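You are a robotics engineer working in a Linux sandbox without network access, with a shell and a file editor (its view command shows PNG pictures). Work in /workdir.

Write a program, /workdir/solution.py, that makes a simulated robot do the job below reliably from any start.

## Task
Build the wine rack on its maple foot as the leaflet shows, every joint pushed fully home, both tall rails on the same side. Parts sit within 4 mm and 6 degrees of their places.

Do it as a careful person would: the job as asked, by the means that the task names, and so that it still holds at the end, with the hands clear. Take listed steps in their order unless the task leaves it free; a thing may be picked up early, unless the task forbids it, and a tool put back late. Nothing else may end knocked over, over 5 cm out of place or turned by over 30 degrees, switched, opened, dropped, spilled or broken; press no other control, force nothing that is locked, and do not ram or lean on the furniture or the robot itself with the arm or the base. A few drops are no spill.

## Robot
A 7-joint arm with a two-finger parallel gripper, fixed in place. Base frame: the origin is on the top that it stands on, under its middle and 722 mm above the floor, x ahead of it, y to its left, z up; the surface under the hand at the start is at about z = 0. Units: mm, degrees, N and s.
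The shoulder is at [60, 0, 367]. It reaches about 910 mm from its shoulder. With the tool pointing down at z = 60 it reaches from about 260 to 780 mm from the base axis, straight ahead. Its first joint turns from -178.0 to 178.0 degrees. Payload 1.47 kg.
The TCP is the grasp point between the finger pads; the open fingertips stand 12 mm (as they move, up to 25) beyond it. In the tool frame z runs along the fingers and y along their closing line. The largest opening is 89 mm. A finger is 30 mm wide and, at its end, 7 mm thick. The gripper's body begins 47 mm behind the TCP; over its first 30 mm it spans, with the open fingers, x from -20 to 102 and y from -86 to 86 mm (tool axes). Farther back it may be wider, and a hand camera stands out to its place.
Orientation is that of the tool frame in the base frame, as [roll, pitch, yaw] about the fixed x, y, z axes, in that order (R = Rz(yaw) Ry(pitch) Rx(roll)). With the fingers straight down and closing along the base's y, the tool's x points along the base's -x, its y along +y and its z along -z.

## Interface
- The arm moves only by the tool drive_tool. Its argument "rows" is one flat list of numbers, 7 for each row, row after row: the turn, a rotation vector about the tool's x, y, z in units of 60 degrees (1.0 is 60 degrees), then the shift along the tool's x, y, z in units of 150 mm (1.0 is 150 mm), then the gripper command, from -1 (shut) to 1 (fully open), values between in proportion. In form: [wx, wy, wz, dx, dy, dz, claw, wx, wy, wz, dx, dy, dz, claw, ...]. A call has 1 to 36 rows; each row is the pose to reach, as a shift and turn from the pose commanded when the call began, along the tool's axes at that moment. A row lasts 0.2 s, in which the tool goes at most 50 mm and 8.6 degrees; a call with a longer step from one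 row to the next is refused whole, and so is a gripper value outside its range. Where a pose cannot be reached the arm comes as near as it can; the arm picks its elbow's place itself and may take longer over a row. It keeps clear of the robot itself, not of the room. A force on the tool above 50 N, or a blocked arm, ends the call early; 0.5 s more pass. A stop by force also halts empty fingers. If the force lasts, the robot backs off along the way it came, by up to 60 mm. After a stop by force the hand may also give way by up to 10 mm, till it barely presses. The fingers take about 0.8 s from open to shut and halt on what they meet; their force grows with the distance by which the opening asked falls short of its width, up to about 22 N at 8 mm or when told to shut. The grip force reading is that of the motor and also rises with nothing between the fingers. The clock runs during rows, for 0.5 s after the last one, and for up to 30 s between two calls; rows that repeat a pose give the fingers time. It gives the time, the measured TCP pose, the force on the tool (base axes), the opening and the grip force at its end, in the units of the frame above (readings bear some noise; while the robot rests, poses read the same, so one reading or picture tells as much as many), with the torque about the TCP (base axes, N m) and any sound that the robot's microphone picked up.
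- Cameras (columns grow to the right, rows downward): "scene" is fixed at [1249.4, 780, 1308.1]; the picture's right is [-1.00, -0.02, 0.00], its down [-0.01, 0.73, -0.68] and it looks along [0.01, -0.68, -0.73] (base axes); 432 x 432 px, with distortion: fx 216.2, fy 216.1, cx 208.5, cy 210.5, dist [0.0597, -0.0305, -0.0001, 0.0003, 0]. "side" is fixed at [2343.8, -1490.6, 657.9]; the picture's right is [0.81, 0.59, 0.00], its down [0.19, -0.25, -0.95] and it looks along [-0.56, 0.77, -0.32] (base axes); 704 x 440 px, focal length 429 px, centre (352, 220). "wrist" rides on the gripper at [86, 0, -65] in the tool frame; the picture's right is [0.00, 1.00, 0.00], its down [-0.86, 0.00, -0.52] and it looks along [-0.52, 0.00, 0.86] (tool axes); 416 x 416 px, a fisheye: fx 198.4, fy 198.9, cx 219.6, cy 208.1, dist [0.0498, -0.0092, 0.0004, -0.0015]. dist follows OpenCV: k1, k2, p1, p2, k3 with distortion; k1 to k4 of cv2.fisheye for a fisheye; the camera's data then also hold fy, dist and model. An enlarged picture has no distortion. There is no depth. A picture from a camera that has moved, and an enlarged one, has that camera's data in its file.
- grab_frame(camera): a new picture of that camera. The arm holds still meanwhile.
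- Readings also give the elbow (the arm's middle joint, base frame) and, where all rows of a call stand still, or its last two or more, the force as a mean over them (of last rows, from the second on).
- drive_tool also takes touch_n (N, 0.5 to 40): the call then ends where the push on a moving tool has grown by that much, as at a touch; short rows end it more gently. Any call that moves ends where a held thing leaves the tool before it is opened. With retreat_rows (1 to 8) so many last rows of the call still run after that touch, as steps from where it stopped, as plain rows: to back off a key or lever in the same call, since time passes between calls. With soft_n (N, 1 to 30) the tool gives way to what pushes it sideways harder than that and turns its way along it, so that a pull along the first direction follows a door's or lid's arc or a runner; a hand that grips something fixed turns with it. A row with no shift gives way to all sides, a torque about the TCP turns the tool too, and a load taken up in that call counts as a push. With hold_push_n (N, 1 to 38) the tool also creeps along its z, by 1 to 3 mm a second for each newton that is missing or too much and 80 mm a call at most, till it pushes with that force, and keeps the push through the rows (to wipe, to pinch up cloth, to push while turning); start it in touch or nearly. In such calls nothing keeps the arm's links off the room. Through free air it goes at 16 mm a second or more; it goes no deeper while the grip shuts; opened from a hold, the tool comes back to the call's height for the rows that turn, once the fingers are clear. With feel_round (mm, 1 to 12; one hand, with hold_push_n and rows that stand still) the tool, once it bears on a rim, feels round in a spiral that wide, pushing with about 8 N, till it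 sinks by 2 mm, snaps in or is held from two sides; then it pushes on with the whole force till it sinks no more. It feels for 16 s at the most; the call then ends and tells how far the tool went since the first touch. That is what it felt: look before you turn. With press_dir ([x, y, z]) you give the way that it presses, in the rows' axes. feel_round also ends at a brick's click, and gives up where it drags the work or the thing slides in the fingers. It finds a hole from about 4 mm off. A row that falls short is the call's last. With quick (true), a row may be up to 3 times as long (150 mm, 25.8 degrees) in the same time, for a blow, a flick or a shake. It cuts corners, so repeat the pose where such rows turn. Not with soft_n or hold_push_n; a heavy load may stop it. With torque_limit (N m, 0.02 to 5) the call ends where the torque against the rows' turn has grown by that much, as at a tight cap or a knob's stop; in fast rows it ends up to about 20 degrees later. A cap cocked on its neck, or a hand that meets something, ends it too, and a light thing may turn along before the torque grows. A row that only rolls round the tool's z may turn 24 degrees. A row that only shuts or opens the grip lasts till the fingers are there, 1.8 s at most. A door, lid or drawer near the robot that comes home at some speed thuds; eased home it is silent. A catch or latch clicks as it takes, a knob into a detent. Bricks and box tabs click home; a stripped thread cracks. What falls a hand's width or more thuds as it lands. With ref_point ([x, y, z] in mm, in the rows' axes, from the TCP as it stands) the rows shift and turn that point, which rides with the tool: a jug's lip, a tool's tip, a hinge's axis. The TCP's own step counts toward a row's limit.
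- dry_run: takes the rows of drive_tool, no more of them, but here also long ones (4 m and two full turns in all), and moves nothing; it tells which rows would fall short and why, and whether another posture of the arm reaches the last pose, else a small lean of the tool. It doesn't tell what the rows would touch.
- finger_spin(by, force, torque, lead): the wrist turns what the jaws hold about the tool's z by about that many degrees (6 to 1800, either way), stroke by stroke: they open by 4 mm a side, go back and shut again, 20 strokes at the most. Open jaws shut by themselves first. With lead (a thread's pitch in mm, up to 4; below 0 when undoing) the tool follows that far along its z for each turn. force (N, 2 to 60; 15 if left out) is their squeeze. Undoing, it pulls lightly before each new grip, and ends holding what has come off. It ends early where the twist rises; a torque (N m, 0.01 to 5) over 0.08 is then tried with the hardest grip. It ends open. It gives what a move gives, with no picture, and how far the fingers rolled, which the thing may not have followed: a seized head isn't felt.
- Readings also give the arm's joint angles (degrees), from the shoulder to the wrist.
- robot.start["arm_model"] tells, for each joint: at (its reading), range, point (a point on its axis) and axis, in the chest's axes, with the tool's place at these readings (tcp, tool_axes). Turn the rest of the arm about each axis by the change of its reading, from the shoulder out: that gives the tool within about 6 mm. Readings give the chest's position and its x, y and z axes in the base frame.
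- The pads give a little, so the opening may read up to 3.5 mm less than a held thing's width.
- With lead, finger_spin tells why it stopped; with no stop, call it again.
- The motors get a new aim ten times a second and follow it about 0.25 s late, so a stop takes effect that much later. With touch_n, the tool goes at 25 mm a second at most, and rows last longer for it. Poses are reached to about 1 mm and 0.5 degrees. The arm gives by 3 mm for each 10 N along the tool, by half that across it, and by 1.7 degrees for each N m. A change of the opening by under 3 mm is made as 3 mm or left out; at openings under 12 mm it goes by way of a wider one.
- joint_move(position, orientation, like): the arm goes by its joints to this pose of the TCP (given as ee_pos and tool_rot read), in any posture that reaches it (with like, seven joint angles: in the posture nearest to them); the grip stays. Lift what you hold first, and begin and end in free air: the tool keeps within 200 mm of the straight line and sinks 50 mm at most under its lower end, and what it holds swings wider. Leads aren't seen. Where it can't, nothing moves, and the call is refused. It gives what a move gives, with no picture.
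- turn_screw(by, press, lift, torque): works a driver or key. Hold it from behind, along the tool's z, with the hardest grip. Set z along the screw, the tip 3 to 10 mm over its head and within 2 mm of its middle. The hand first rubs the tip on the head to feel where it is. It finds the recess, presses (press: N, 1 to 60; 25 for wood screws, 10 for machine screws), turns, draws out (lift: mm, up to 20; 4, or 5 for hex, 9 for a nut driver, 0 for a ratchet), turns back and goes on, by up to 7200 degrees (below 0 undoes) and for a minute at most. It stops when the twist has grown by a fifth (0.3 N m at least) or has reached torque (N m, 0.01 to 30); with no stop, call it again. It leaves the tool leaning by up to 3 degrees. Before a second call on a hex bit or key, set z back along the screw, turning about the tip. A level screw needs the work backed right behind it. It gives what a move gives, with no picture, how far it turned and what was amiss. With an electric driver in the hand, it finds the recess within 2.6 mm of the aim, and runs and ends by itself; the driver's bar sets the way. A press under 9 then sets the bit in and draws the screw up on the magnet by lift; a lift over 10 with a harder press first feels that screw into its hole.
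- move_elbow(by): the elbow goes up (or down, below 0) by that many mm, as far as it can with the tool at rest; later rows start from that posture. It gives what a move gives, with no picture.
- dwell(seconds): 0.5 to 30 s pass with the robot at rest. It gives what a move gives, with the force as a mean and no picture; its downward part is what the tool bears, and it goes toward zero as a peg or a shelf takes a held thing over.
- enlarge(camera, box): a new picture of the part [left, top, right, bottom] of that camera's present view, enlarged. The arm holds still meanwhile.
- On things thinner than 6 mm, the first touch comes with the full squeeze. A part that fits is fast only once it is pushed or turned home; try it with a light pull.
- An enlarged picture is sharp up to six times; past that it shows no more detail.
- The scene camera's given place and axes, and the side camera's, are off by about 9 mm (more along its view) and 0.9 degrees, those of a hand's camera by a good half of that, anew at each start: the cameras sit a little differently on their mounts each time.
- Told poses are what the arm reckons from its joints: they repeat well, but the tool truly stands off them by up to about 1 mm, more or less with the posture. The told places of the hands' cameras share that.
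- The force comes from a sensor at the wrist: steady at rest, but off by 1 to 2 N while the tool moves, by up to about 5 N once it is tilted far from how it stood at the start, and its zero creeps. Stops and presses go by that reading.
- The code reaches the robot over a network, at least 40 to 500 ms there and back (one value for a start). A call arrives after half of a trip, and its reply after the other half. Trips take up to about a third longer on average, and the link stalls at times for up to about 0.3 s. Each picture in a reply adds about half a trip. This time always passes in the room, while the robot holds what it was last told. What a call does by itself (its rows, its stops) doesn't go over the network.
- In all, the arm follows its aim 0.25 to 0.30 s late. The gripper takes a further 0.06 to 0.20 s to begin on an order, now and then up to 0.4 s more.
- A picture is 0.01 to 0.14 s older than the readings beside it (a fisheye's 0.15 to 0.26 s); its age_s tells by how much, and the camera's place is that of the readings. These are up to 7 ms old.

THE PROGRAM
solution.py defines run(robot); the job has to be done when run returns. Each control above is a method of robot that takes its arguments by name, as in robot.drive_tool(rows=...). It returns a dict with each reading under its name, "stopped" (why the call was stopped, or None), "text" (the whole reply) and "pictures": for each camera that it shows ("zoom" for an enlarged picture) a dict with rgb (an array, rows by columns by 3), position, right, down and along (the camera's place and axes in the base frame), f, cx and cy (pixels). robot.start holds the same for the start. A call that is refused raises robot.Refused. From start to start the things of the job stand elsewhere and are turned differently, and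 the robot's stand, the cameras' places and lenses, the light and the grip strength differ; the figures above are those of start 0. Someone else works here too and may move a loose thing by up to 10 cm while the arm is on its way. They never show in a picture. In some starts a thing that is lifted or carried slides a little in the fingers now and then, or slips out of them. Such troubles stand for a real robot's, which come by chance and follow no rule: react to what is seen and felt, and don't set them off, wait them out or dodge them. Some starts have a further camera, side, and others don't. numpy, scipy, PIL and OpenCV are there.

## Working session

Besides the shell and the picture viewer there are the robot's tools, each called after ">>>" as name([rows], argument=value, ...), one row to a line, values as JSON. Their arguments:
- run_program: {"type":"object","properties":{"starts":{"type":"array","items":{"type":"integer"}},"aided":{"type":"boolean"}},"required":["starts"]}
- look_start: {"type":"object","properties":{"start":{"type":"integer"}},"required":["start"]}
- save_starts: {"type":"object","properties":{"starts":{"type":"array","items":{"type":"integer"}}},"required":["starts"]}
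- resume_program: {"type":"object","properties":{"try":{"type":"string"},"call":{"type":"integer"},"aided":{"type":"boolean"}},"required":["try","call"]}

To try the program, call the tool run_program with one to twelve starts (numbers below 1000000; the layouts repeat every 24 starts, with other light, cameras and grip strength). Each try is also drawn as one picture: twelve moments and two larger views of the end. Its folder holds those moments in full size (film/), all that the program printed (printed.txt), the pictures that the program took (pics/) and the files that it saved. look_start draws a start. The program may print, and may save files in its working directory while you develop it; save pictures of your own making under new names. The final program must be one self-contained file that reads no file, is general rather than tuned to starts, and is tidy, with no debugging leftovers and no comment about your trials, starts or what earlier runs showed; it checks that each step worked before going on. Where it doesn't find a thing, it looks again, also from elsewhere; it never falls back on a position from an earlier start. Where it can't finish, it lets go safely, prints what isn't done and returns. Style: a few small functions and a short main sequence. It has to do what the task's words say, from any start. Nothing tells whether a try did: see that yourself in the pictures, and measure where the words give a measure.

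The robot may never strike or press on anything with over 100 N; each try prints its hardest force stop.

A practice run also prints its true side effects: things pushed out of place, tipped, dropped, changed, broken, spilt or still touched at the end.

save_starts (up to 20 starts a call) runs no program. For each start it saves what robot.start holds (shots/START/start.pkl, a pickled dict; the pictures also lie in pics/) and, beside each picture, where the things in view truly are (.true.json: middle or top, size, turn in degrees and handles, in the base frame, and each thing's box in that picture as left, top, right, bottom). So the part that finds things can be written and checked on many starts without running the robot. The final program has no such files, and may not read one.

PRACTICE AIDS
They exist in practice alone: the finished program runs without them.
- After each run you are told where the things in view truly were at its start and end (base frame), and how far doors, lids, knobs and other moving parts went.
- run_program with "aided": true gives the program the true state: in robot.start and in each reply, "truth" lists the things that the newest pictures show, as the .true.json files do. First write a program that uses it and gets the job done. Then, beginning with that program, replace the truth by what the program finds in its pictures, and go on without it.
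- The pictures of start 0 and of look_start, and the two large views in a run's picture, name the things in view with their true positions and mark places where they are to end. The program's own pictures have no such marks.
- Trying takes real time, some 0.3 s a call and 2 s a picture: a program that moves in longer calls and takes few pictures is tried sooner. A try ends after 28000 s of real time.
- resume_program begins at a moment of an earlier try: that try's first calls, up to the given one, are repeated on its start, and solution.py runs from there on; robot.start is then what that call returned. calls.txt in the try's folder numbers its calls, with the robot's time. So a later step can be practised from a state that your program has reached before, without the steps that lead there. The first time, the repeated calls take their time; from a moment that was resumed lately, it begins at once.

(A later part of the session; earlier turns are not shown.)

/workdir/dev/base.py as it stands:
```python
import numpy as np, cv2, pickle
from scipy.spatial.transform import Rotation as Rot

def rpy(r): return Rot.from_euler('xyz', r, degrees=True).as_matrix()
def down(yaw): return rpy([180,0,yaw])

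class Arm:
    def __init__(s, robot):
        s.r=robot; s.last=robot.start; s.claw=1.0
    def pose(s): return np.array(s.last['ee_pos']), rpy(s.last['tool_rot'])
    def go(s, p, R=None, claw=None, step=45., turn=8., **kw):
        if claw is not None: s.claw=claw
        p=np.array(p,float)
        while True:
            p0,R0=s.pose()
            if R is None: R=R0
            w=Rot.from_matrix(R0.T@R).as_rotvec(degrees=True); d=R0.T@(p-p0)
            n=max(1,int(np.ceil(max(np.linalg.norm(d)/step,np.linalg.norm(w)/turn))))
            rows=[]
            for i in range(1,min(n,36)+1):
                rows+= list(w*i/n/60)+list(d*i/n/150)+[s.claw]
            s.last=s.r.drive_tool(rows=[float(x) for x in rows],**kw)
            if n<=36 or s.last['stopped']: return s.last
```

View /tmp/m.png

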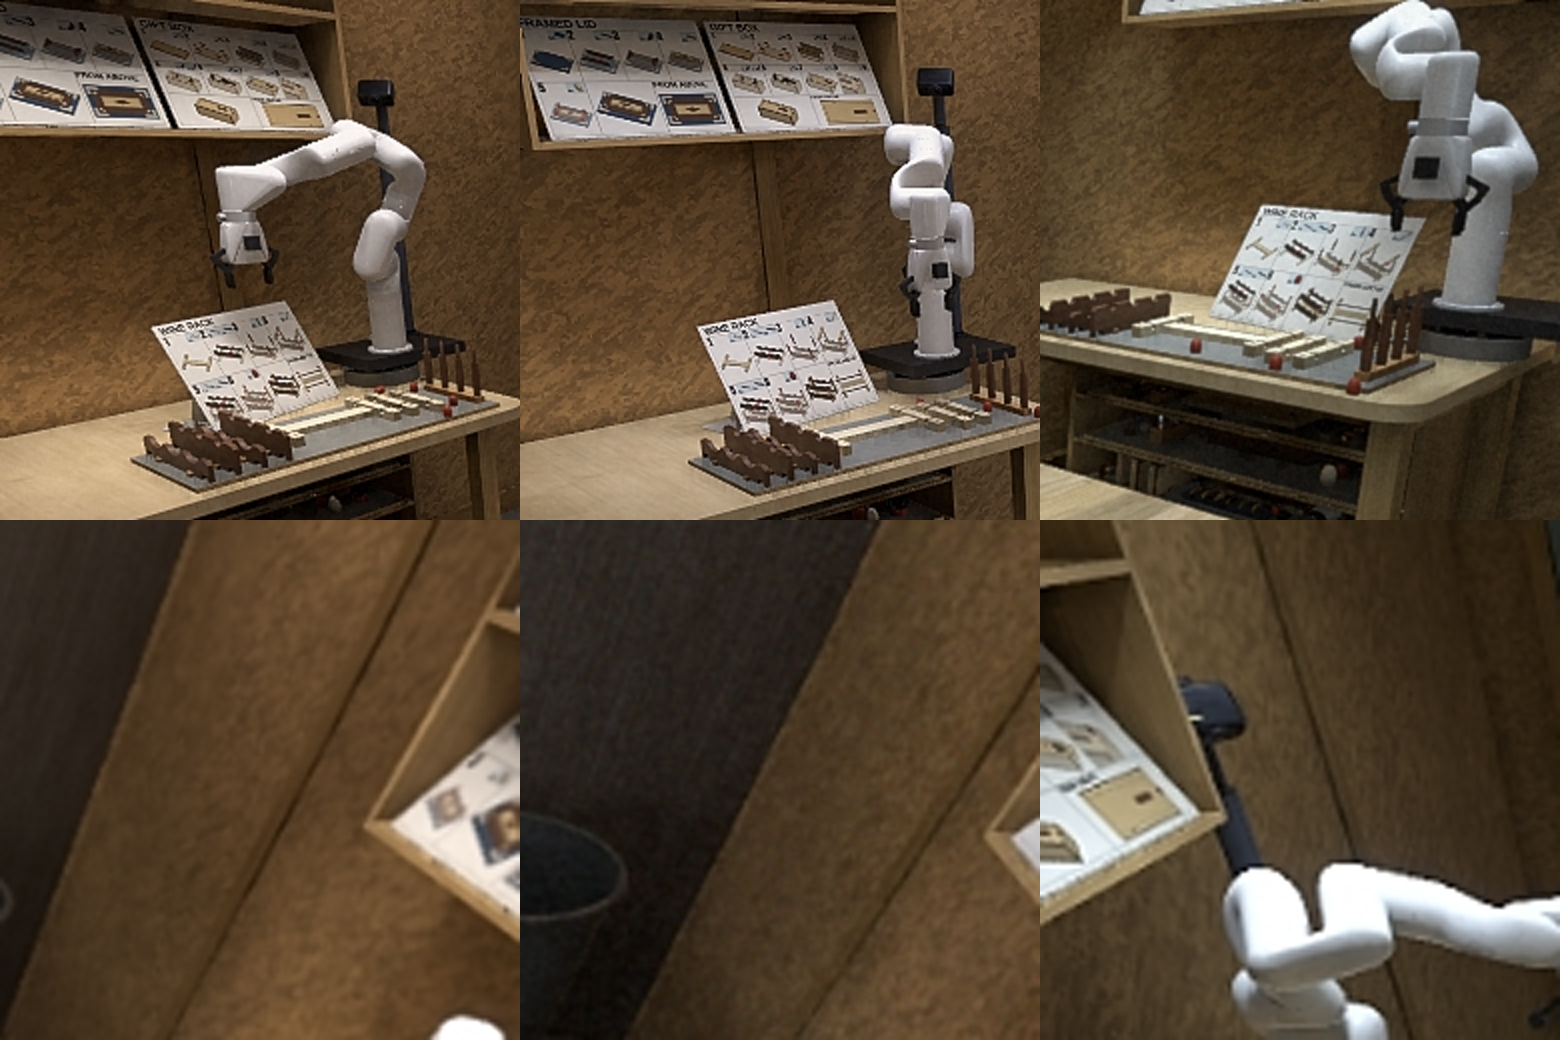

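View /workdir/runs/005_start0/film/04_6s.png

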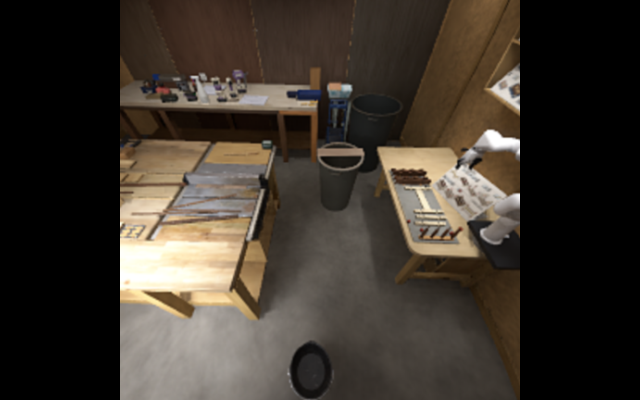

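```bash
cd /workdir; cat > dev/cam.py <<'E'
import numpy as np, cv2, json, pickle
def load(path):
    d=json.load(open(path+'.json')); d={k:(np.array(v) if isinstance(v,list) else v) for k,v in d.items()}
    d['rgb']=cv2.imread(path+'.png')[:,:,::-1].copy(); return d
def axes(p): return np.array([p['right'],p['down'],p['along']],float)
def rays(p,uv):
    uv=np.array(uv,float).reshape(-1,1,2)
    K=np.array([[p['f'],0,p['cx']],[0,p.get('fy',p['f']),p['cy']],[0,0,1]])
    if p.get('model')=='fisheye': n=cv2.fisheye.undistortPoints(uv,K,np.array(p['dist']))
    elif 'dist' in p: n=cv2.undistortPoints(uv,K,np.array(p['dist']))
    else: n=(uv-[p['cx'],p['cy']])/p['f']
    n=np.c_[n.reshape(-1,2),np.ones(len(uv))]@axes(p)
    return n/np.linalg.norm(n,axis=1,keepdims=True)
def project(p,P):
    P=np.asarray(P,float); c=(P-p['position'])@axes(p).T
    if p.get('model')=='fisheye':
        r=np.hypot(c[...,0],c[...,1]); t=np.arctan2(r,c[...,2]); k=p['dist']; t2=t*t
        s=t*(1+t2*(k[0]+t2*(k[1]+t2*(k[2]+t2*k[3]))))/np.maximum(r,1e-9)
        x,y=c[...,0]*s,c[...,1]*s
    else:
        x,y=c[...,0]/c[...,2],c[...,1]/c[...,2]
        if 'dist' in p:
            k=p['dist']; r2=x*x+y*y; s=1+k[0]*r2+k[1]*r2**2+k[4]*r2**3
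            x,y=x*s+2*k[2]*x*y+k[3]*(r2+2*x*x), y*s+k[2]*(r2+2*y*y)+2*k[3]*x*y
    return np.stack([p['f']*x+p['cx'],p.get('fy',p['f'])*y+p['cy']],-1)
def tri(obs):
    A=np.zeros((3,3));b=np.zeros(3)
    for p,uv in obs:
        d=rays(p,uv)[0]; M=np.eye(3)-np.outer(d,d); A+=M; b+=M@p['position']
    return np.linalg.solve(A,b)
E
cd dev; python3 - <<'E'
from cam import *
L=lambda s,c: load(f'../shots/{s}/pics/000_{c}')
print('far corner',tri([(L(2,'side'),(12/2,148/2)),(L(4,'side'),(444+85/2,22/2)),(L(0,'scene'),(302+367/4,20+305/4)),(L(2,'scene'),(302+465/4,20+313/4))]))
print('near corner',tri([(L(4,'scene'),(185/4,20+298/4)),(L(2,'side'),(386/2,130/2)),(L(0,'side'),(352/2,135/2))]))
print('mast top',tri([(L(4,'scene'),(175/4,20+185/4)),(L(2,'side'),(415/2,82/2)),(L(0,'side'),(376/2,93/2))]))
E
```

```text
far corner [ -10.95324998 -916.90192678  706.56676704]
near corner [1.07427242e+01 2.77795769e-01 7.03515053e+02]
mast top [-10.77325256 115.29573511 825.92403152]
```

```bash
cd /workdir; cat dev/base.py > solution.py; cat >> solution.py <<'E'
def run(robot):
    a=Arm(robot)
    r=a.go([250,-380,320])
    for yaw in (220,270):
        r=a.go([250,-380,320],down(yaw)); print(r['text'])
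    r=a.go([250,-380,260],down(320)); print(r['text'])
    r=a.go([230,-360,260],down(377)); print(r['text'])
    r=robot.grab_frame(camera='wrist')
    pic=r['pictures']['wrist']
    for box in ([60,40,360,340],):
        r=robot.enlarge(camera='wrist',box=box)
E
```

```text
(no output)
```

>>> run_program(starts=[0])

```text
start 0: the program ran to its end; ended at 12 s after 7 calls; force stops 0; side effects: none; picture: runs/006_start0/film.png
truly, at the start (base frame, mm): tall notched rail middle [375.0, -585.0, 45.0], turned 180.0 degrees; low scalloped rail middle [375.0, -641.0, 35.0], turned 180.0 degrees; notched maple runner middle [346.0, -203.0, 25.0], turned -91.0 degrees; tall notched rail middle [375.0, -697.0, 45.0], turned 180.0 degrees; low scalloped rail middle [375.0, -753.0, 35.0], turned 180.0 degrees; notched maple runner middle [375.0, -143.0, 25.0], turned 90.0 degrees; turned walnut post middle [480.0, -22.0, 89.0], turned 90.0 degrees; red finial middle [249.0, -63.0, 27.0], turned 15.0 degrees; turned walnut post middle [410.0, -22.0, 89.0], turned 90.0 degrees; red finial middle [526.0, -158.0, 27.0], turned -174.0 degrees; turned walnut post middle [340.0, -22.0, 89.0], turned 90.0 degrees; turned walnut post middle [270.0, -22.0, 89.0], turned 90.0 degrees; red finial middle [156.0, -116.0, 12.0], turned 25.0 degrees; wine rack leaflet middle [38.0, -415.0, 133.0], turned 107.0 degrees; maple rack foot middle [345.0, -390.0, 25.0], turned 90.0 degrees
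truly, at the end (base frame, mm): tall notched rail middle [375.0, -585.0, 45.0], turned 180.0 degrees; low scalloped rail middle [375.0, -641.0, 35.0], turned 180.0 degrees; notched maple runner middle [346.0, -203.0, 25.0], turned -91.0 degrees; tall notched rail middle [375.0, -697.0, 45.0], turned 180.0 degrees; low scalloped rail middle [375.0, -753.0, 35.0], turned 180.0 degrees; notched maple runner middle [375.0, -143.0, 25.0], turned 90.0 degrees; turned walnut post middle [480.0, -22.0, 89.0], turned 90.0 degrees; red finial middle [249.0, -63.0, 27.0], turned 15.0 degrees; turned walnut post middle [410.0, -22.0, 89.0], turned 90.0 degrees; turned walnut post middle [340.0, -22.0, 89.0], turned 90.0 degrees; red finial middle [455.0, -85.0, 27.0], turned 143.0 degrees; turned walnut post middle [270.0, -22.0, 89.0], turned 90.0 degrees; red finial middle [156.0, -116.0, 12.0], turned 25.0 degrees; wine rack leaflet middle [38.0, -415.0, 133.0], turned 107.0 degrees; maple rack foot middle [345.0, -390.0, 25.0], turned 90.0 degrees; wine rack parts board middle [375.0, -390.0, 15.0], turned 90.0 degrees
time: 4.0
ee_pos: [249.5, -380.2, 319.3]
tool_rot: [179.9, 0.0, -140.0]
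ft_force: [0.0, 0.1, 0.3]
moment: [-0.01, 0.0, 0.01]
grip_width: 88.8
finger_force: 0.0
joint angles: [-129.1, -17.2, 60.9, 126.4, 16.8, 63.2, 62.9]
elbow: [135.0, 19.1, 654.9]
joints allow a turn about the tool's z of: [140.0, -250.0]
chest position: [-0.1, -0.1, 367.0]
chest axes: [[1.0, 0.0, 0.0], [0.0, 1.0, 0.0], [0.0, 0.0, 1.0]]
time: 6.3
ee_pos: [249.8, -380.7, 320.8]
tool_rot: [179.9, -0.1, -89.9]
ft_force: [0.1, -0.1, 0.2]
moment: [0.01, 0.02, 0.01]
grip_width: 88.8
finger_force: 0.1
joint angles: [-119.3, -13.5, 52.5, 126.5, 12.0, 62.3, 16.7]
elbow: [115.1, 12.0, 658.9]
joints allow a turn about the tool's z of: [190.0, -200.0]
chest position: [-0.1, -0.1, 367.0]
chest axes: [[1.0, 0.0, 0.0], [0.0, 1.0, 0.0], [0.0, 0.0, 1.0]]
time: 8.6
ee_pos: [250.2, -380.0, 259.1]
tool_rot: [-179.9, -0.2, -40.0]
ft_force: [0.0, 0.1, 0.0]
moment: [0.0, 0.0, 0.01]
grip_width: 88.8
finger_force: 0.0
joint angles: [-111.3, -5.3, 47.2, 132.8, 5.2, 50.8, -27.5]
elbow: [93.1, -22.0, 661.9]
joints allow a turn about the tool's z of: [240.0, -150.0]
chest position: [-0.1, -0.1, 367.0]
chest axes: [[1.0, 0.0, 0.0], [0.0, 1.0, 0.0], [0.0, 0.0, 1.0]]
time: 11.1
ee_pos: [230.2, -359.4, 259.9]
tool_rot: [-180.0, 0.1, 17.0]
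ft_force: [0.1, 0.0, -0.1]
moment: [0.0, 0.02, 0.01]
grip_width: 88.8
finger_force: 0.0
joint angles: [-106.3, -11.4, 40.8, 137.9, 9.4, 51.2, -89.1]
elbow: [98.1, 7.9, 662.0]
joints allow a turn about the tool's z of: [300.0, -90.0]
chest position: [-0.1, -0.1, 367.0]
chest axes: [[1.0, 0.0, 0.0], [0.0, 1.0, 0.0], [0.0, 0.0, 1.0]]
```

```bash
cd /workdir; ls runs/006_start0/pics; python3 -c "
import cv2,glob,numpy as np
fs=sorted(glob.glob('runs/006_start0/pics/00[1-9]*.png'))
cv2.imwrite('/tmp/m.png',np.hstack([cv2.resize(cv2.imread(f),None,fx=2,fy=2,interpolation=cv2.INTER_CUBIC) for f in fs]))"
```

```text
000_scene.json
000_scene.png
000_side.json
000_side.png
000_wrist.json
000_wrist.png
007_wrist.json
007_wrist.png
009_zoom.json
009_zoom.png
```

View /tmp/m.png

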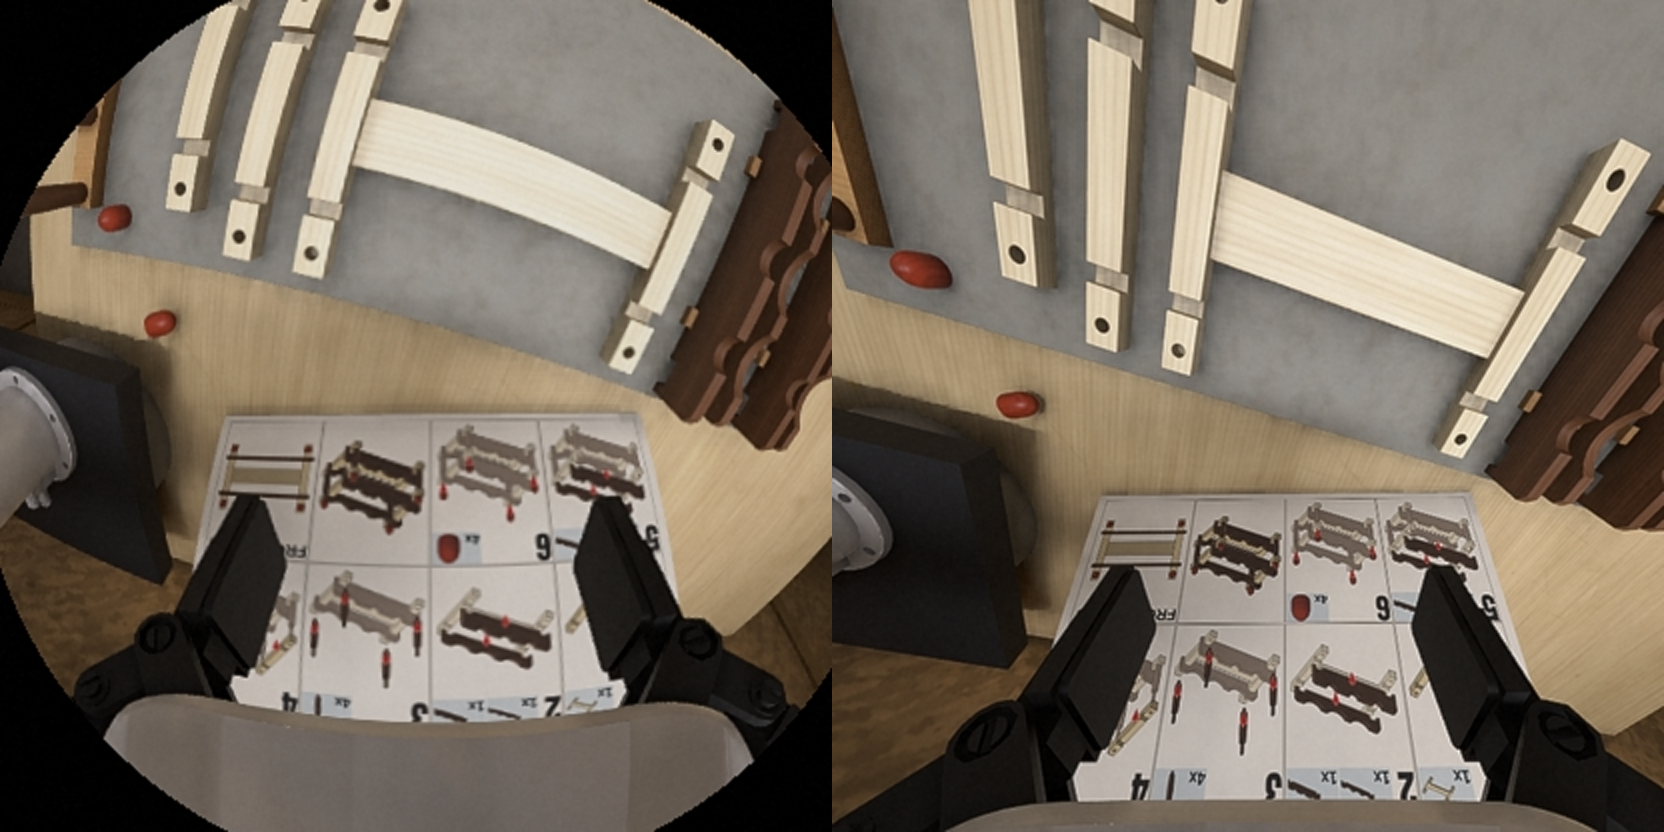

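```bash
cd /workdir; cat dev/base.py > solution.py; cat >> solution.py <<'E'
def run(robot):
    a=Arm(robot)
    r=a.go([300,-345,300])
    r=a.go([230,-360,330],down(377)@rpy([0,-30,0])); print(r['text'])
    r=robot.grab_frame(camera='wrist')
    for y in (120,185):
        for x in (115,165,215,265):
            r=robot.enlarge(camera='wrist',box=[x-8,y-5,x+62,y+65])
E
```

```text
(no output)
```

>>> resume_program(try="runs/006_start0", call=5)

```text
start 0: the program ran to its end; ended at 19 s after 11 calls; force stops 0; side effects: none; picture: runs/007_start0/film.png
truly, at the start (base frame, mm): tall notched rail middle [375.0, -585.0, 45.0], turned 180.0 degrees; low scalloped rail middle [375.0, -641.0, 35.0], turned 180.0 degrees; notched maple runner middle [346.0, -203.0, 25.0], turned -91.0 degrees; tall notched rail middle [375.0, -697.0, 45.0], turned 180.0 degrees; low scalloped rail middle [375.0, -753.0, 35.0], turned 180.0 degrees; notched maple runner middle [375.0, -143.0, 25.0], turned 90.0 degrees; turned walnut post middle [480.0, -22.0, 89.0], turned 90.0 degrees; red finial middle [249.0, -63.0, 27.0], turned 15.0 degrees; turned walnut post middle [410.0, -22.0, 89.0], turned 90.0 degrees; red finial middle [526.0, -158.0, 27.0], turned -174.0 degrees; turned walnut post middle [340.0, -22.0, 89.0], turned 90.0 degrees; turned walnut post middle [270.0, -22.0, 89.0], turned 90.0 degrees; red finial middle [156.0, -116.0, 12.0], turned 25.0 degrees; wine rack leaflet middle [38.0, -415.0, 133.0], turned 107.0 degrees; maple rack foot middle [345.0, -390.0, 25.0], turned 90.0 degrees
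truly, at the end (base frame, mm): tall notched rail middle [375.0, -585.0, 45.0], turned 180.0 degrees; low scalloped rail middle [375.0, -641.0, 35.0], turned 180.0 degrees; notched maple runner middle [346.0, -203.0, 25.0], turned -91.0 degrees; tall notched rail middle [375.0, -697.0, 45.0], turned 180.0 degrees; low scalloped rail middle [375.0, -753.0, 35.0], turned 180.0 degrees; notched maple runner middle [375.0, -143.0, 25.0], turned 90.0 degrees; turned walnut post middle [480.0, -22.0, 89.0], turned 90.0 degrees; red finial middle [249.0, -63.0, 27.0], turned 15.0 degrees; turned walnut post middle [410.0, -22.0, 89.0], turned 90.0 degrees; turned walnut post middle [340.0, -22.0, 89.0], turned 90.0 degrees; turned walnut post middle [270.0, -22.0, 89.0], turned 90.0 degrees; red finial middle [156.0, -116.0, 12.0], turned 25.0 degrees; wine rack leaflet middle [38.0, -415.0, 133.0], turned 107.0 degrees; maple rack foot middle [345.0, -390.0, 25.0], turned 90.0 degrees; wine rack parts board middle [375.0, -390.0, 15.0], turned 90.0 degrees
time: 14.3
ee_pos: [229.2, -360.5, 329.7]
tool_rot: [179.9, 29.7, 16.9]
ft_force: [-0.1, 0.3, 0.2]
moment: [-0.04, -0.02, 0.02]
grip_width: 88.8
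finger_force: 0.1
joint angles: [-111.9, -11.8, 58.6, 125.5, -19.1, 71.5, -63.7]
elbow: [114.2, 13.9, 659.0]
joints allow a turn about the tool's z of: [310.0, -110.0]
chest position: [-0.1, -0.1, 367.0]
chest axes: [[1.0, 0.0, 0.0], [0.0, 1.0, 0.0], [0.0, 0.0, 1.0]]
```

```bash
cd /workdir; ls runs/007_start0/pics; python3 -c "
import cv2,glob,numpy as np
fs=sorted(glob.glob('runs/007_start0/pics/*zoom.png'))
ims=[cv2.imread(f) for f in fs]
w=cv2.imread(sorted(glob.glob('runs/007_start0/pics/*wrist.png'))[-1])
m=np.vstack([np.hstack(ims[:4]),np.hstack(ims[4:8])])[::-1,::-1]
cv2.imwrite('/tmp/m.png',m);cv2.imwrite('/tmp/m2.png',cv2.resize(w[::-1,::-1],None,fx=2,fy=2))"
```

```text
010_wrist.json
010_wrist.png
011_zoom.json
011_zoom.png
012_zoom.json
012_zoom.png
013_zoom.json
013_zoom.png
014_zoom.json
014_zoom.png
015_zoom.json
015_zoom.png
016_zoom.json
016_zoom.png
018_zoom.json
018_zoom.png
019_zoom.json
019_zoom.png
```

View /tmp/m.png

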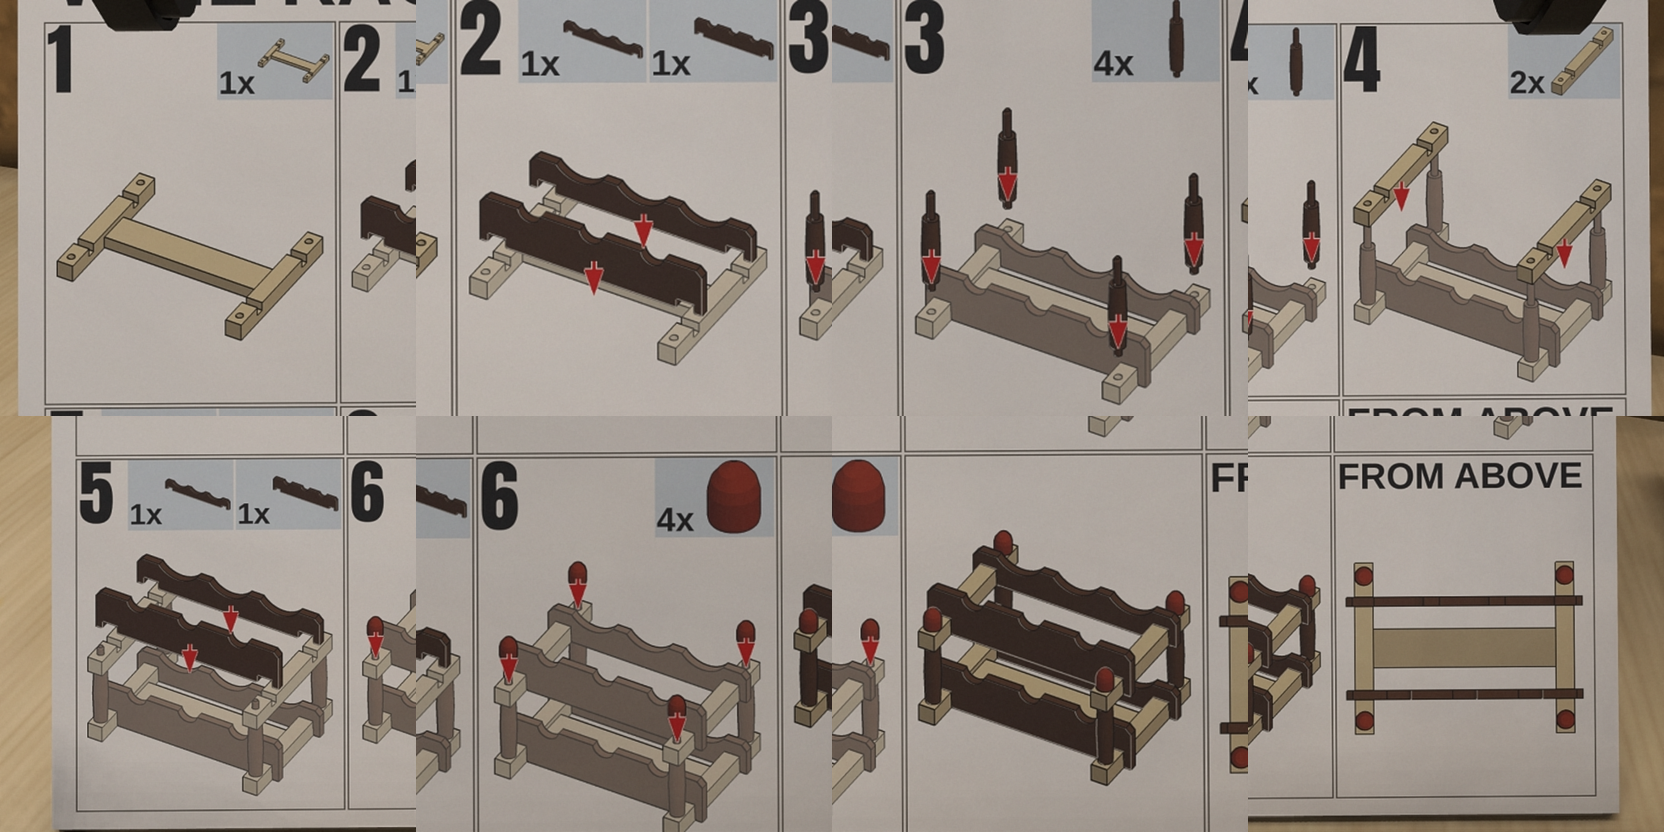

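View /tmp/m2.png

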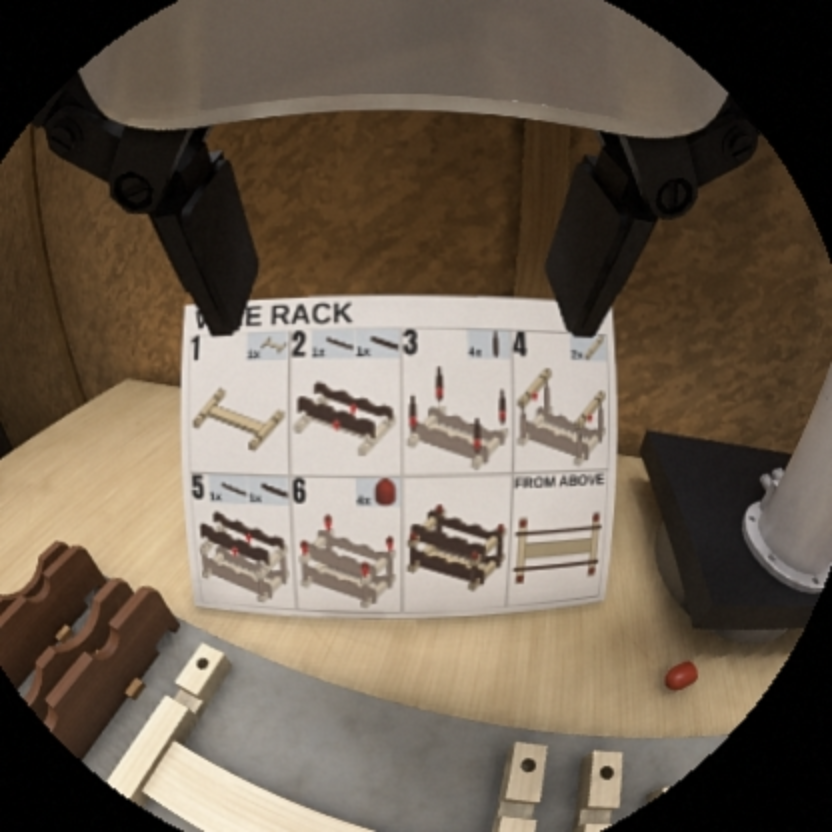

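```bash
cd /workdir; cat dev/base.py > solution.py; sed -n '/^def axes/,$p' dev/cam.py >> solution.py; cat >> solution.py <<'E'
CAM=np.array([86,0,-65.])
def wrist_model(robot,a):
    p=dict(robot.start['pictures']['wrist']); t0=np.array(robot.start['ee_pos']); R0=rpy(robot.start['tool_rot'])
    t,R=a.pose(); M=R@R0.T
    p['position']=t+M@(p['position']-t0)
    for k in('right','down','along'): p[k]=M@p[k]
    return p
def zoom(robot,a,P,half):
    p=wrist_model(robot,a); uv=project(p,np.array(P,float)); h=max(35,half/np.linalg.norm(P-p['position'])*200)
    return robot.enlarge(camera='wrist',box=[int(uv[0]-h),int(uv[1]-h),int(uv[0]+h),int(uv[1]+h)])
def run(robot):
    a=Arm(robot)
    R=down(180)@rpy([0,31,0])
    def view(c,R):
        r=a.go(np.array(c)-R@CAM,R); print(r['text'].split('\n')[1:9])
    view([345,-260,330],R); zoom(robot,a,np.array([345,-260,38]),125); zoom(robot,a,np.array([265,-260,38]),40); zoom(robot,a,np.array([425,-260,38]),40)
    view([345,-520,330],R); zoom(robot,a,np.array([345,-520,38]),125)
    view([375,-670,330],R); zoom(robot,a,np.array([375,-670,38]),170)
    view([375,-420,250],down(90)@rpy([0,-10,0])); zoom(robot,a,np.array([375,-585,45]),170); zoom(robot,a,np.array([490,-585,45]),50); zoom(robot,a,np.array([260,-585,45]),50);zoom(robot,a,np.array([375,-585,45]),50)
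    a.go([400,-300,300],down(180))
    view([400,-240,230],down(270)@rpy([0,-15,0])); zoom(robot,a,np.array([375,-22,89]),150); zoom(robot,a,np.array([410,-22,130]),45); zoom(robot,a,np.array([400,-40,40]),45); zoom(robot,a,np.array([386,-71,27]),25);zoom(robot,a,np.array([445,-143,27]),40)
    for c in (-1,-0.5,0):
        a.go(a.pose()[0],claw=c); r=a.go(a.pose()[0],claw=c); print(r['grip_width']); robot.grab_frame(camera='wrist')
E
```

```text
(no output)
```

>>> run_program(starts=[2])

```text
start 2: the program ran to its end; ended at 31 s after 29 calls; force stops 0; side effects: none; picture: runs/008_start2/film.png
truly, at the start (base frame, mm): tall notched rail middle [375.0, -585.0, 45.0], turned 180.0 degrees; low scalloped rail middle [375.0, -641.0, 35.0], turned 180.0 degrees; notched maple runner middle [375.0, -200.0, 25.0], turned 90.0 degrees; tall notched rail middle [375.0, -697.0, 45.0], turned 180.0 degrees; low scalloped rail middle [375.0, -753.0, 35.0], turned 180.0 degrees; notched maple runner middle [375.0, -143.0, 25.0], turned 90.0 degrees; turned walnut post middle [480.0, -22.0, 89.0], turned 90.0 degrees; red finial middle [522.0, -10.0, 27.0], turned -174.0 degrees; turned walnut post middle [410.0, -22.0, 89.0], turned 90.0 degrees; red finial middle [239.0, -179.0, 27.0], turned 2.0 degrees; turned walnut post middle [340.0, -22.0, 89.0], turned 90.0 degrees; red finial middle [386.0, -71.0, 27.0], turned 140.0 degrees; turned walnut post middle [270.0, -22.0, 89.0], turned 90.0 degrees; red finial middle [281.0, 22.0, 15.0], turned -147.0 degrees; maple rack foot middle [345.0, -390.0, 25.0], turned 90.0 degrees; wine rack parts board middle [375.0, -390.0, 15.0], turned 90.0 degrees
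truly, at the end (base frame, mm): tall notched rail middle [375.0, -585.0, 45.0], turned 180.0 degrees; low scalloped rail middle [375.0, -641.0, 35.0], turned 180.0 degrees; notched maple runner middle [375.0, -200.0, 25.0], turned 90.0 degrees; tall notched rail middle [375.0, -697.0, 45.0], turned 180.0 degrees; low scalloped rail middle [375.0, -753.0, 35.0], turned 180.0 degrees; notched maple runner middle [375.0, -143.0, 25.0], turned 90.0 degrees; turned walnut post middle [480.0, -22.0, 89.0], turned 90.0 degrees; red finial middle [522.0, -10.0, 27.0], turned -174.0 degrees; turned walnut post middle [410.0, -22.0, 89.0], turned 90.0 degrees; red finial middle [239.0, -179.0, 27.0], turned 2.0 degrees; turned walnut post middle [340.0, -22.0, 89.0], turned 90.0 degrees; red finial middle [386.0, -71.0, 27.0], turned 140.0 degrees; turned walnut post middle [270.0, -22.0, 89.0], turned 90.0 degrees; red finial middle [281.0, 22.0, 15.0], turned -147.0 degrees; wine rack parts board middle [375.0, -390.0, 15.0], turned 90.0 degrees; maple rack foot middle [345.0, -390.0, 25.0], turned 90.0 degrees
['ee_pos: [385.8, -260.4, 230.7]', 'tool_rot: [-179.9, -30.8, 179.9]', 'ft_force: [-0.2, -0.6, 0.2]', 'moment: [0.04, -0.03, -0.05]', 'grip_width: 88.8', 'finger_force: 0.0', 'joint angles: [-43.8, 18.1, 14.7, 110.8, -19.1, 80.2, 159.5]', 'elbow: [170.2, -87.2, 630.0]']
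['ee_pos: [385.7, -519.6, 229.4]', 'tool_rot: [179.8, -31.1, 180.0]', 'ft_force: [-0.1, -0.2, -0.2]', 'moment: [-0.01, -0.01, -0.03]', 'grip_width: 88.8', 'finger_force: 0.0', 'joint angles: [-50.8, 54.6, 4.2, 52.3, -25.9, 95.1, 135.1]', 'elbow: [233.0, -205.9, 494.0]']
['ee_pos: [390.5, -546.5, 228.0]', 'tool_rot: [180.0, -31.0, 179.9]', 'ft_force: [-0.2, -0.2, -0.8]', 'moment: [0.02, 0.04, -0.03]', 'grip_width: 88.8', 'finger_force: 0.0', 'joint angles: [-49.6, 72.2, 1.4, 21.2, -25.3, 106.7, 128.1]', 'elbow: [251.9, -224.2, 407.0]']
['ee_pos: [375.4, -515.7, 201.7]', 'tool_rot: [-180.0, 10.0, 90.3]', 'ft_force: [0.1, -0.5, 0.1]', 'moment: [0.07, 0.03, 0.01]', 'grip_width: 88.8', 'finger_force: 0.1', 'joint angles: [-0.2, 67.5, -80.9, 97.9, 69.4, 68.7, 175.3]', 'elbow: [333.9, -52.8, 471.0]']
['ee_pos: [399.1, -140.3, 188.7]', 'tool_rot: [179.6, 14.6, -89.9]', 'ft_force: [0.1, -0.4, -0.3]', 'moment: [0.06, 0.0, 0.02]', 'grip_width: 88.8', 'finger_force: 0.0', 'joint angles: [60.9, 24.0, -91.2, 139.7, 43.4, 58.9, 28.7]', 'elbow: [162.8, 78.0, 634.8]']
0.0
22.1
44.9
```

```bash
cd /workdir; cat > dev/mont.py <<'E'
import cv2,glob,numpy as np,sys
def mont(fs,cols=4,scale=1.0,out='/tmp/m.png'):
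    ims=[]
    for f in fs:
        im=cv2.imread(f) if isinstance(f,str) else f
        s=416*scale/max(im.shape[:2]); im=cv2.resize(im,None,fx=s,fy=s,interpolation=cv2.INTER_CUBIC)
        n=int(416*scale); c=np.zeros((n,n,3),np.uint8); c[:im.shape[0],:im.shape[1]]=im[:n,:n]
        if isinstance(f,str): cv2.putText(c,f.split('/')[-1][:-4],(3,14),0,0.5,(0,255,255),1)
        ims.append(c)
    while len(ims)%cols: ims.append(np.zeros_like(ims[0]))
    cv2.imwrite(out,np.vstack([np.hstack(ims[i:i+cols]) for i in range(0,len(ims),cols)]))
if __name__=='__main__':
    fs=[f for f in sorted(glob.glob(sys.argv[1]+'/pics/*.png')) if '/000_' not in f]
    a,b=(int(sys.argv[2]),int(sys.argv[3])) if len(sys.argv)>3 else (0,99)
    print(len(fs)); mont(fs[a:b],int(sys.argv[4]) if len(sys.argv)>4 else 4,float(sys.argv[5]) if len(sys.argv)>5 else 1)
E
python3 dev/mont.py runs/008_start2 0 20
```

```text
17
```

View /tmp/m.png

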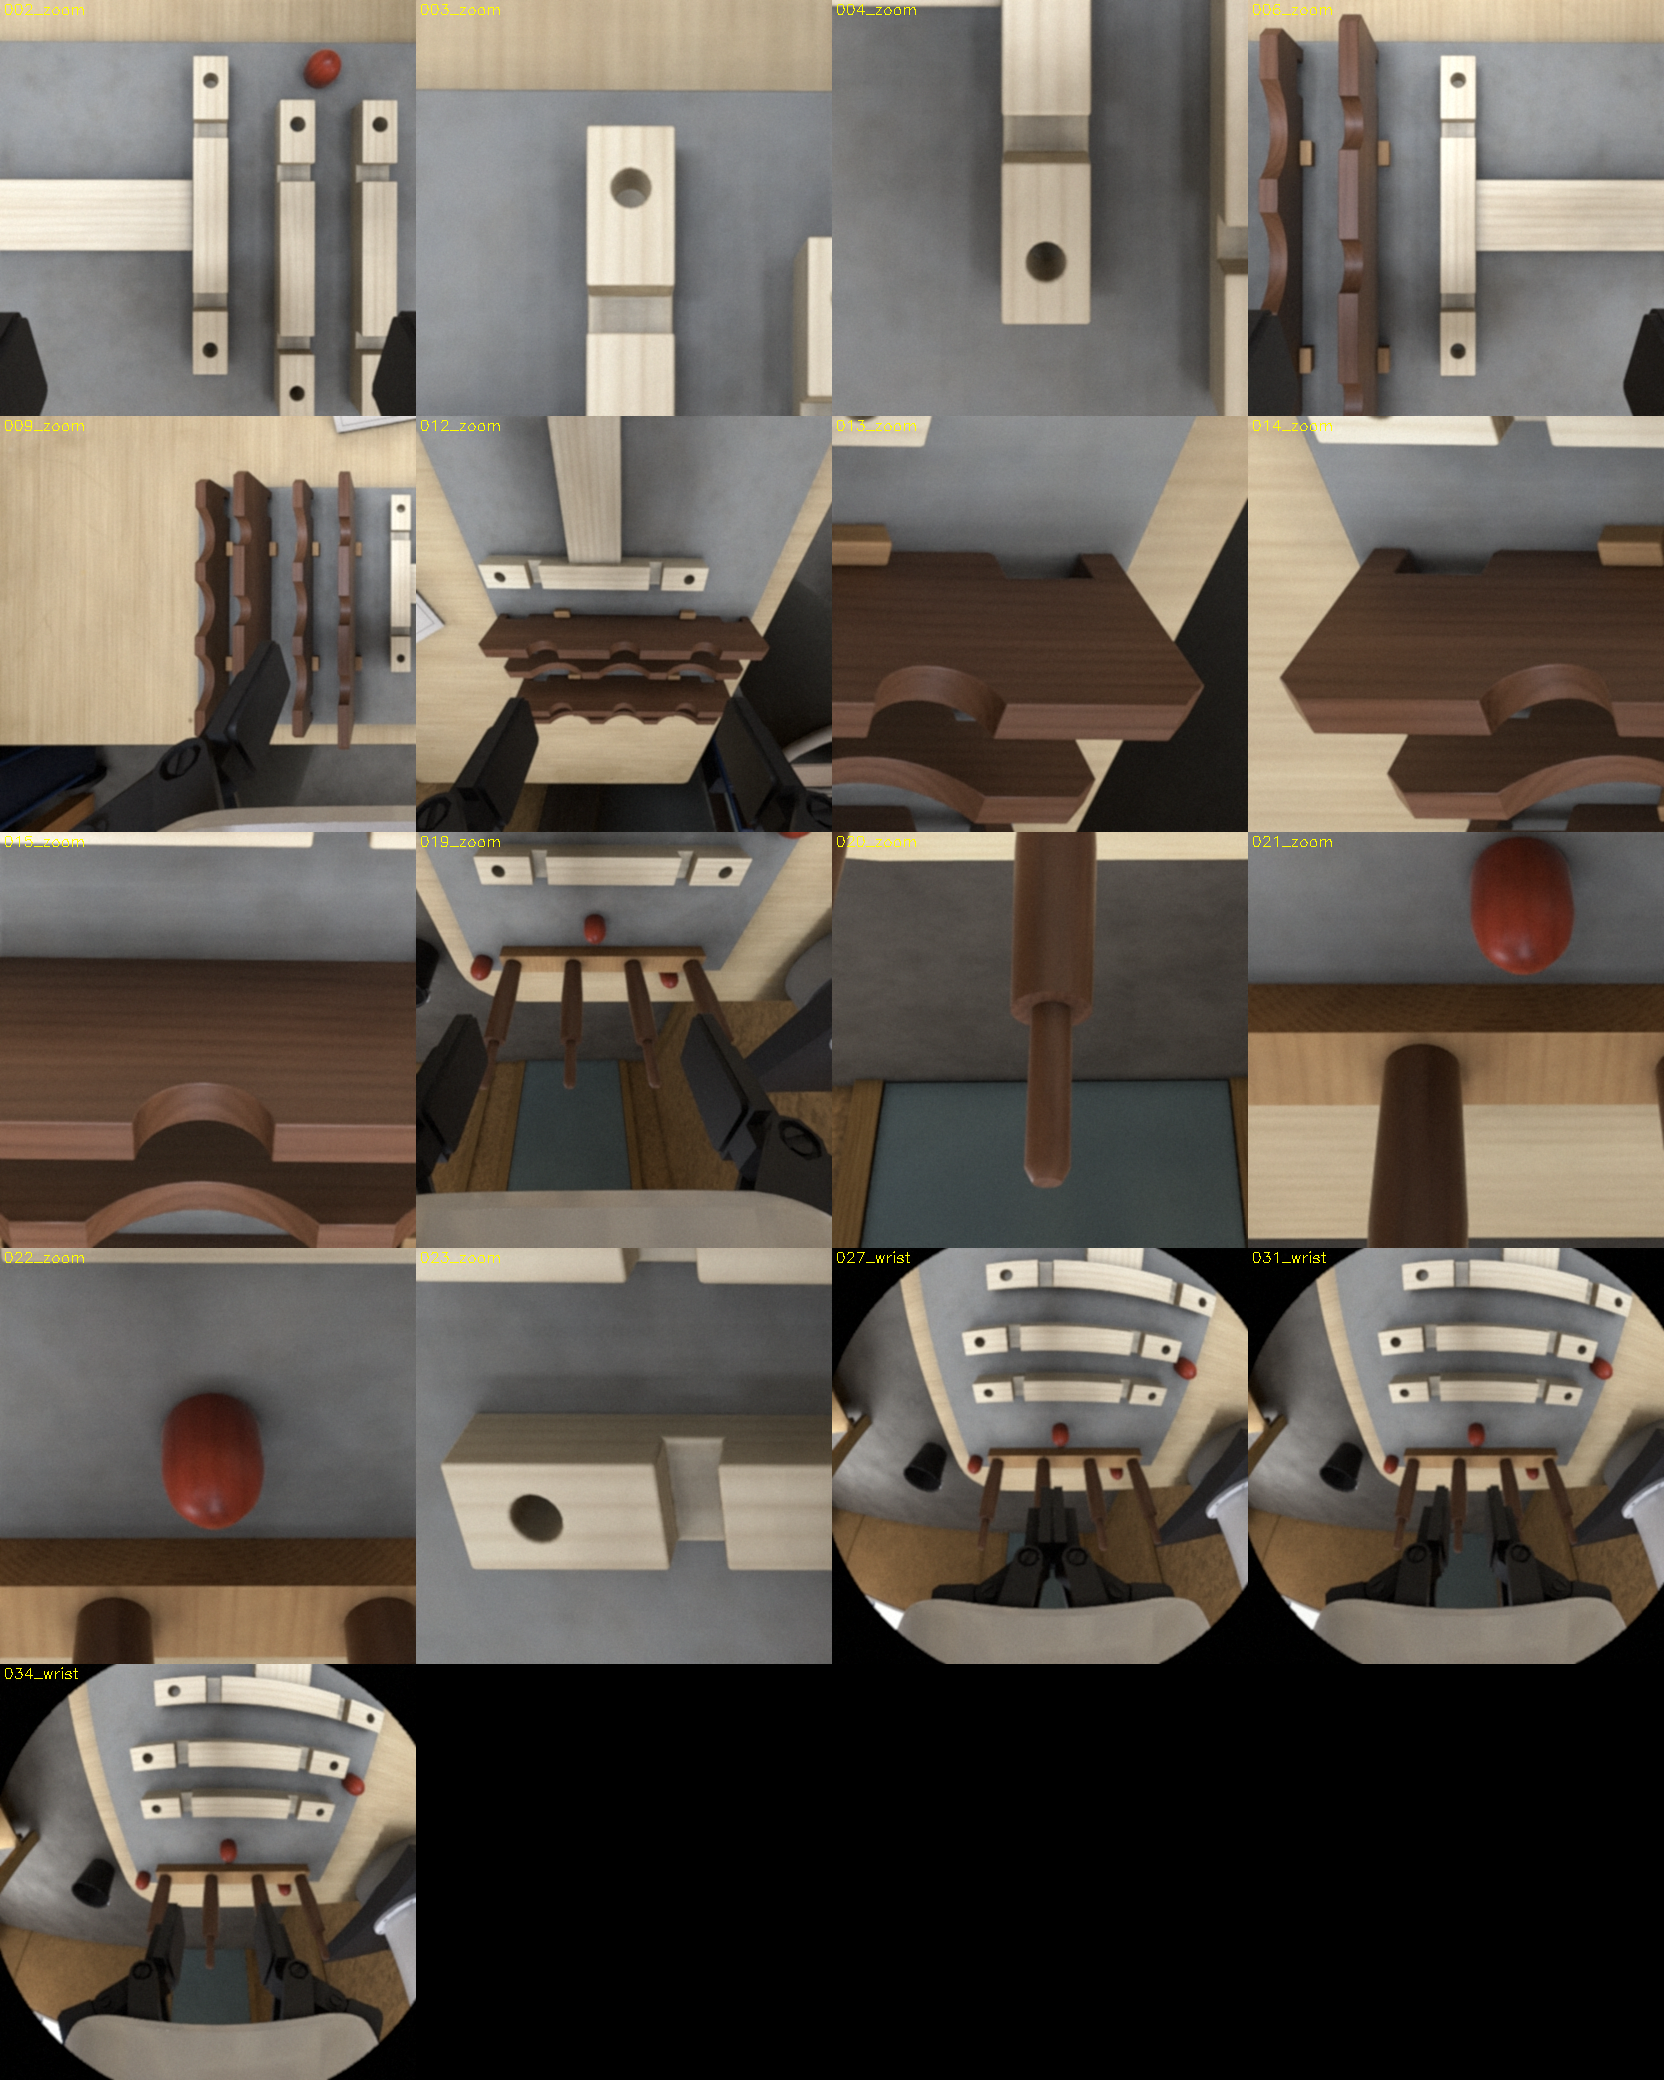

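```bash
cd /workdir/dev; cat >> cam.py <<'E'
def rect(p,o,u,v,ur,vr,res=0.1,grid=10):
    us=np.arange(ur[0],ur[1],res); vs=np.arange(vr[1],vr[0],-res)
    U,V=np.meshgrid(us,vs); P=np.array(o,float)+U[...,None]*np.array(u,float)+V[...,None]*np.array(v,float)
    uv=project(p,P).astype(np.float32)
    im=cv2.remap(p['rgb'],uv[...,0],uv[...,1],cv2.INTER_CUBIC)[:,:,::-1].copy()
    if grid:
        for x in np.arange(np.ceil(ur[0]/grid)*grid,ur[1],grid):
            c=int(round((x-ur[0])/res)); im[::4,c]=(0,255,255); cv2.putText(im,'%g'%x,(c+2,12),0,0.4,(0,255,255),1)
        for y in np.arange(np.ceil(vr[0]/grid)*grid+grid*(vr[0]%grid==0),vr[1],grid):
            c=int(round((vr[1]-y)/res)); im[c,::4]=(0,255,255); cv2.putText(im,'%g'%y,(2,c-2),0,0.4,(0,255,255),1)
    return im
E
python3 - <<'E'
from cam import *
L=lambda n: load('../runs/008_start2/pics/%03d_zoom'%n)
a=rect(L(3),[345,-260,38],[1,0,0],[0,1,0],(-120,-40),(-20,20))
b=rect(L(4),[345,-260,38],[1,0,0],[0,1,0],(40,120),(-20,20))
c=rect(L(13),[375,-579,12],[1,0,0],[0,0,1],(60,160),(-10,80),0.125)
d=rect(L(14),[375,-579,12],[1,0,0],[0,0,1],(-160,-60),(-10,80),0.125)
cv2.imwrite('/tmp/m.png',np.vstack([np.hstack([a,b]),np.hstack([d,c])]))
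E
```

```text
(no output)
```

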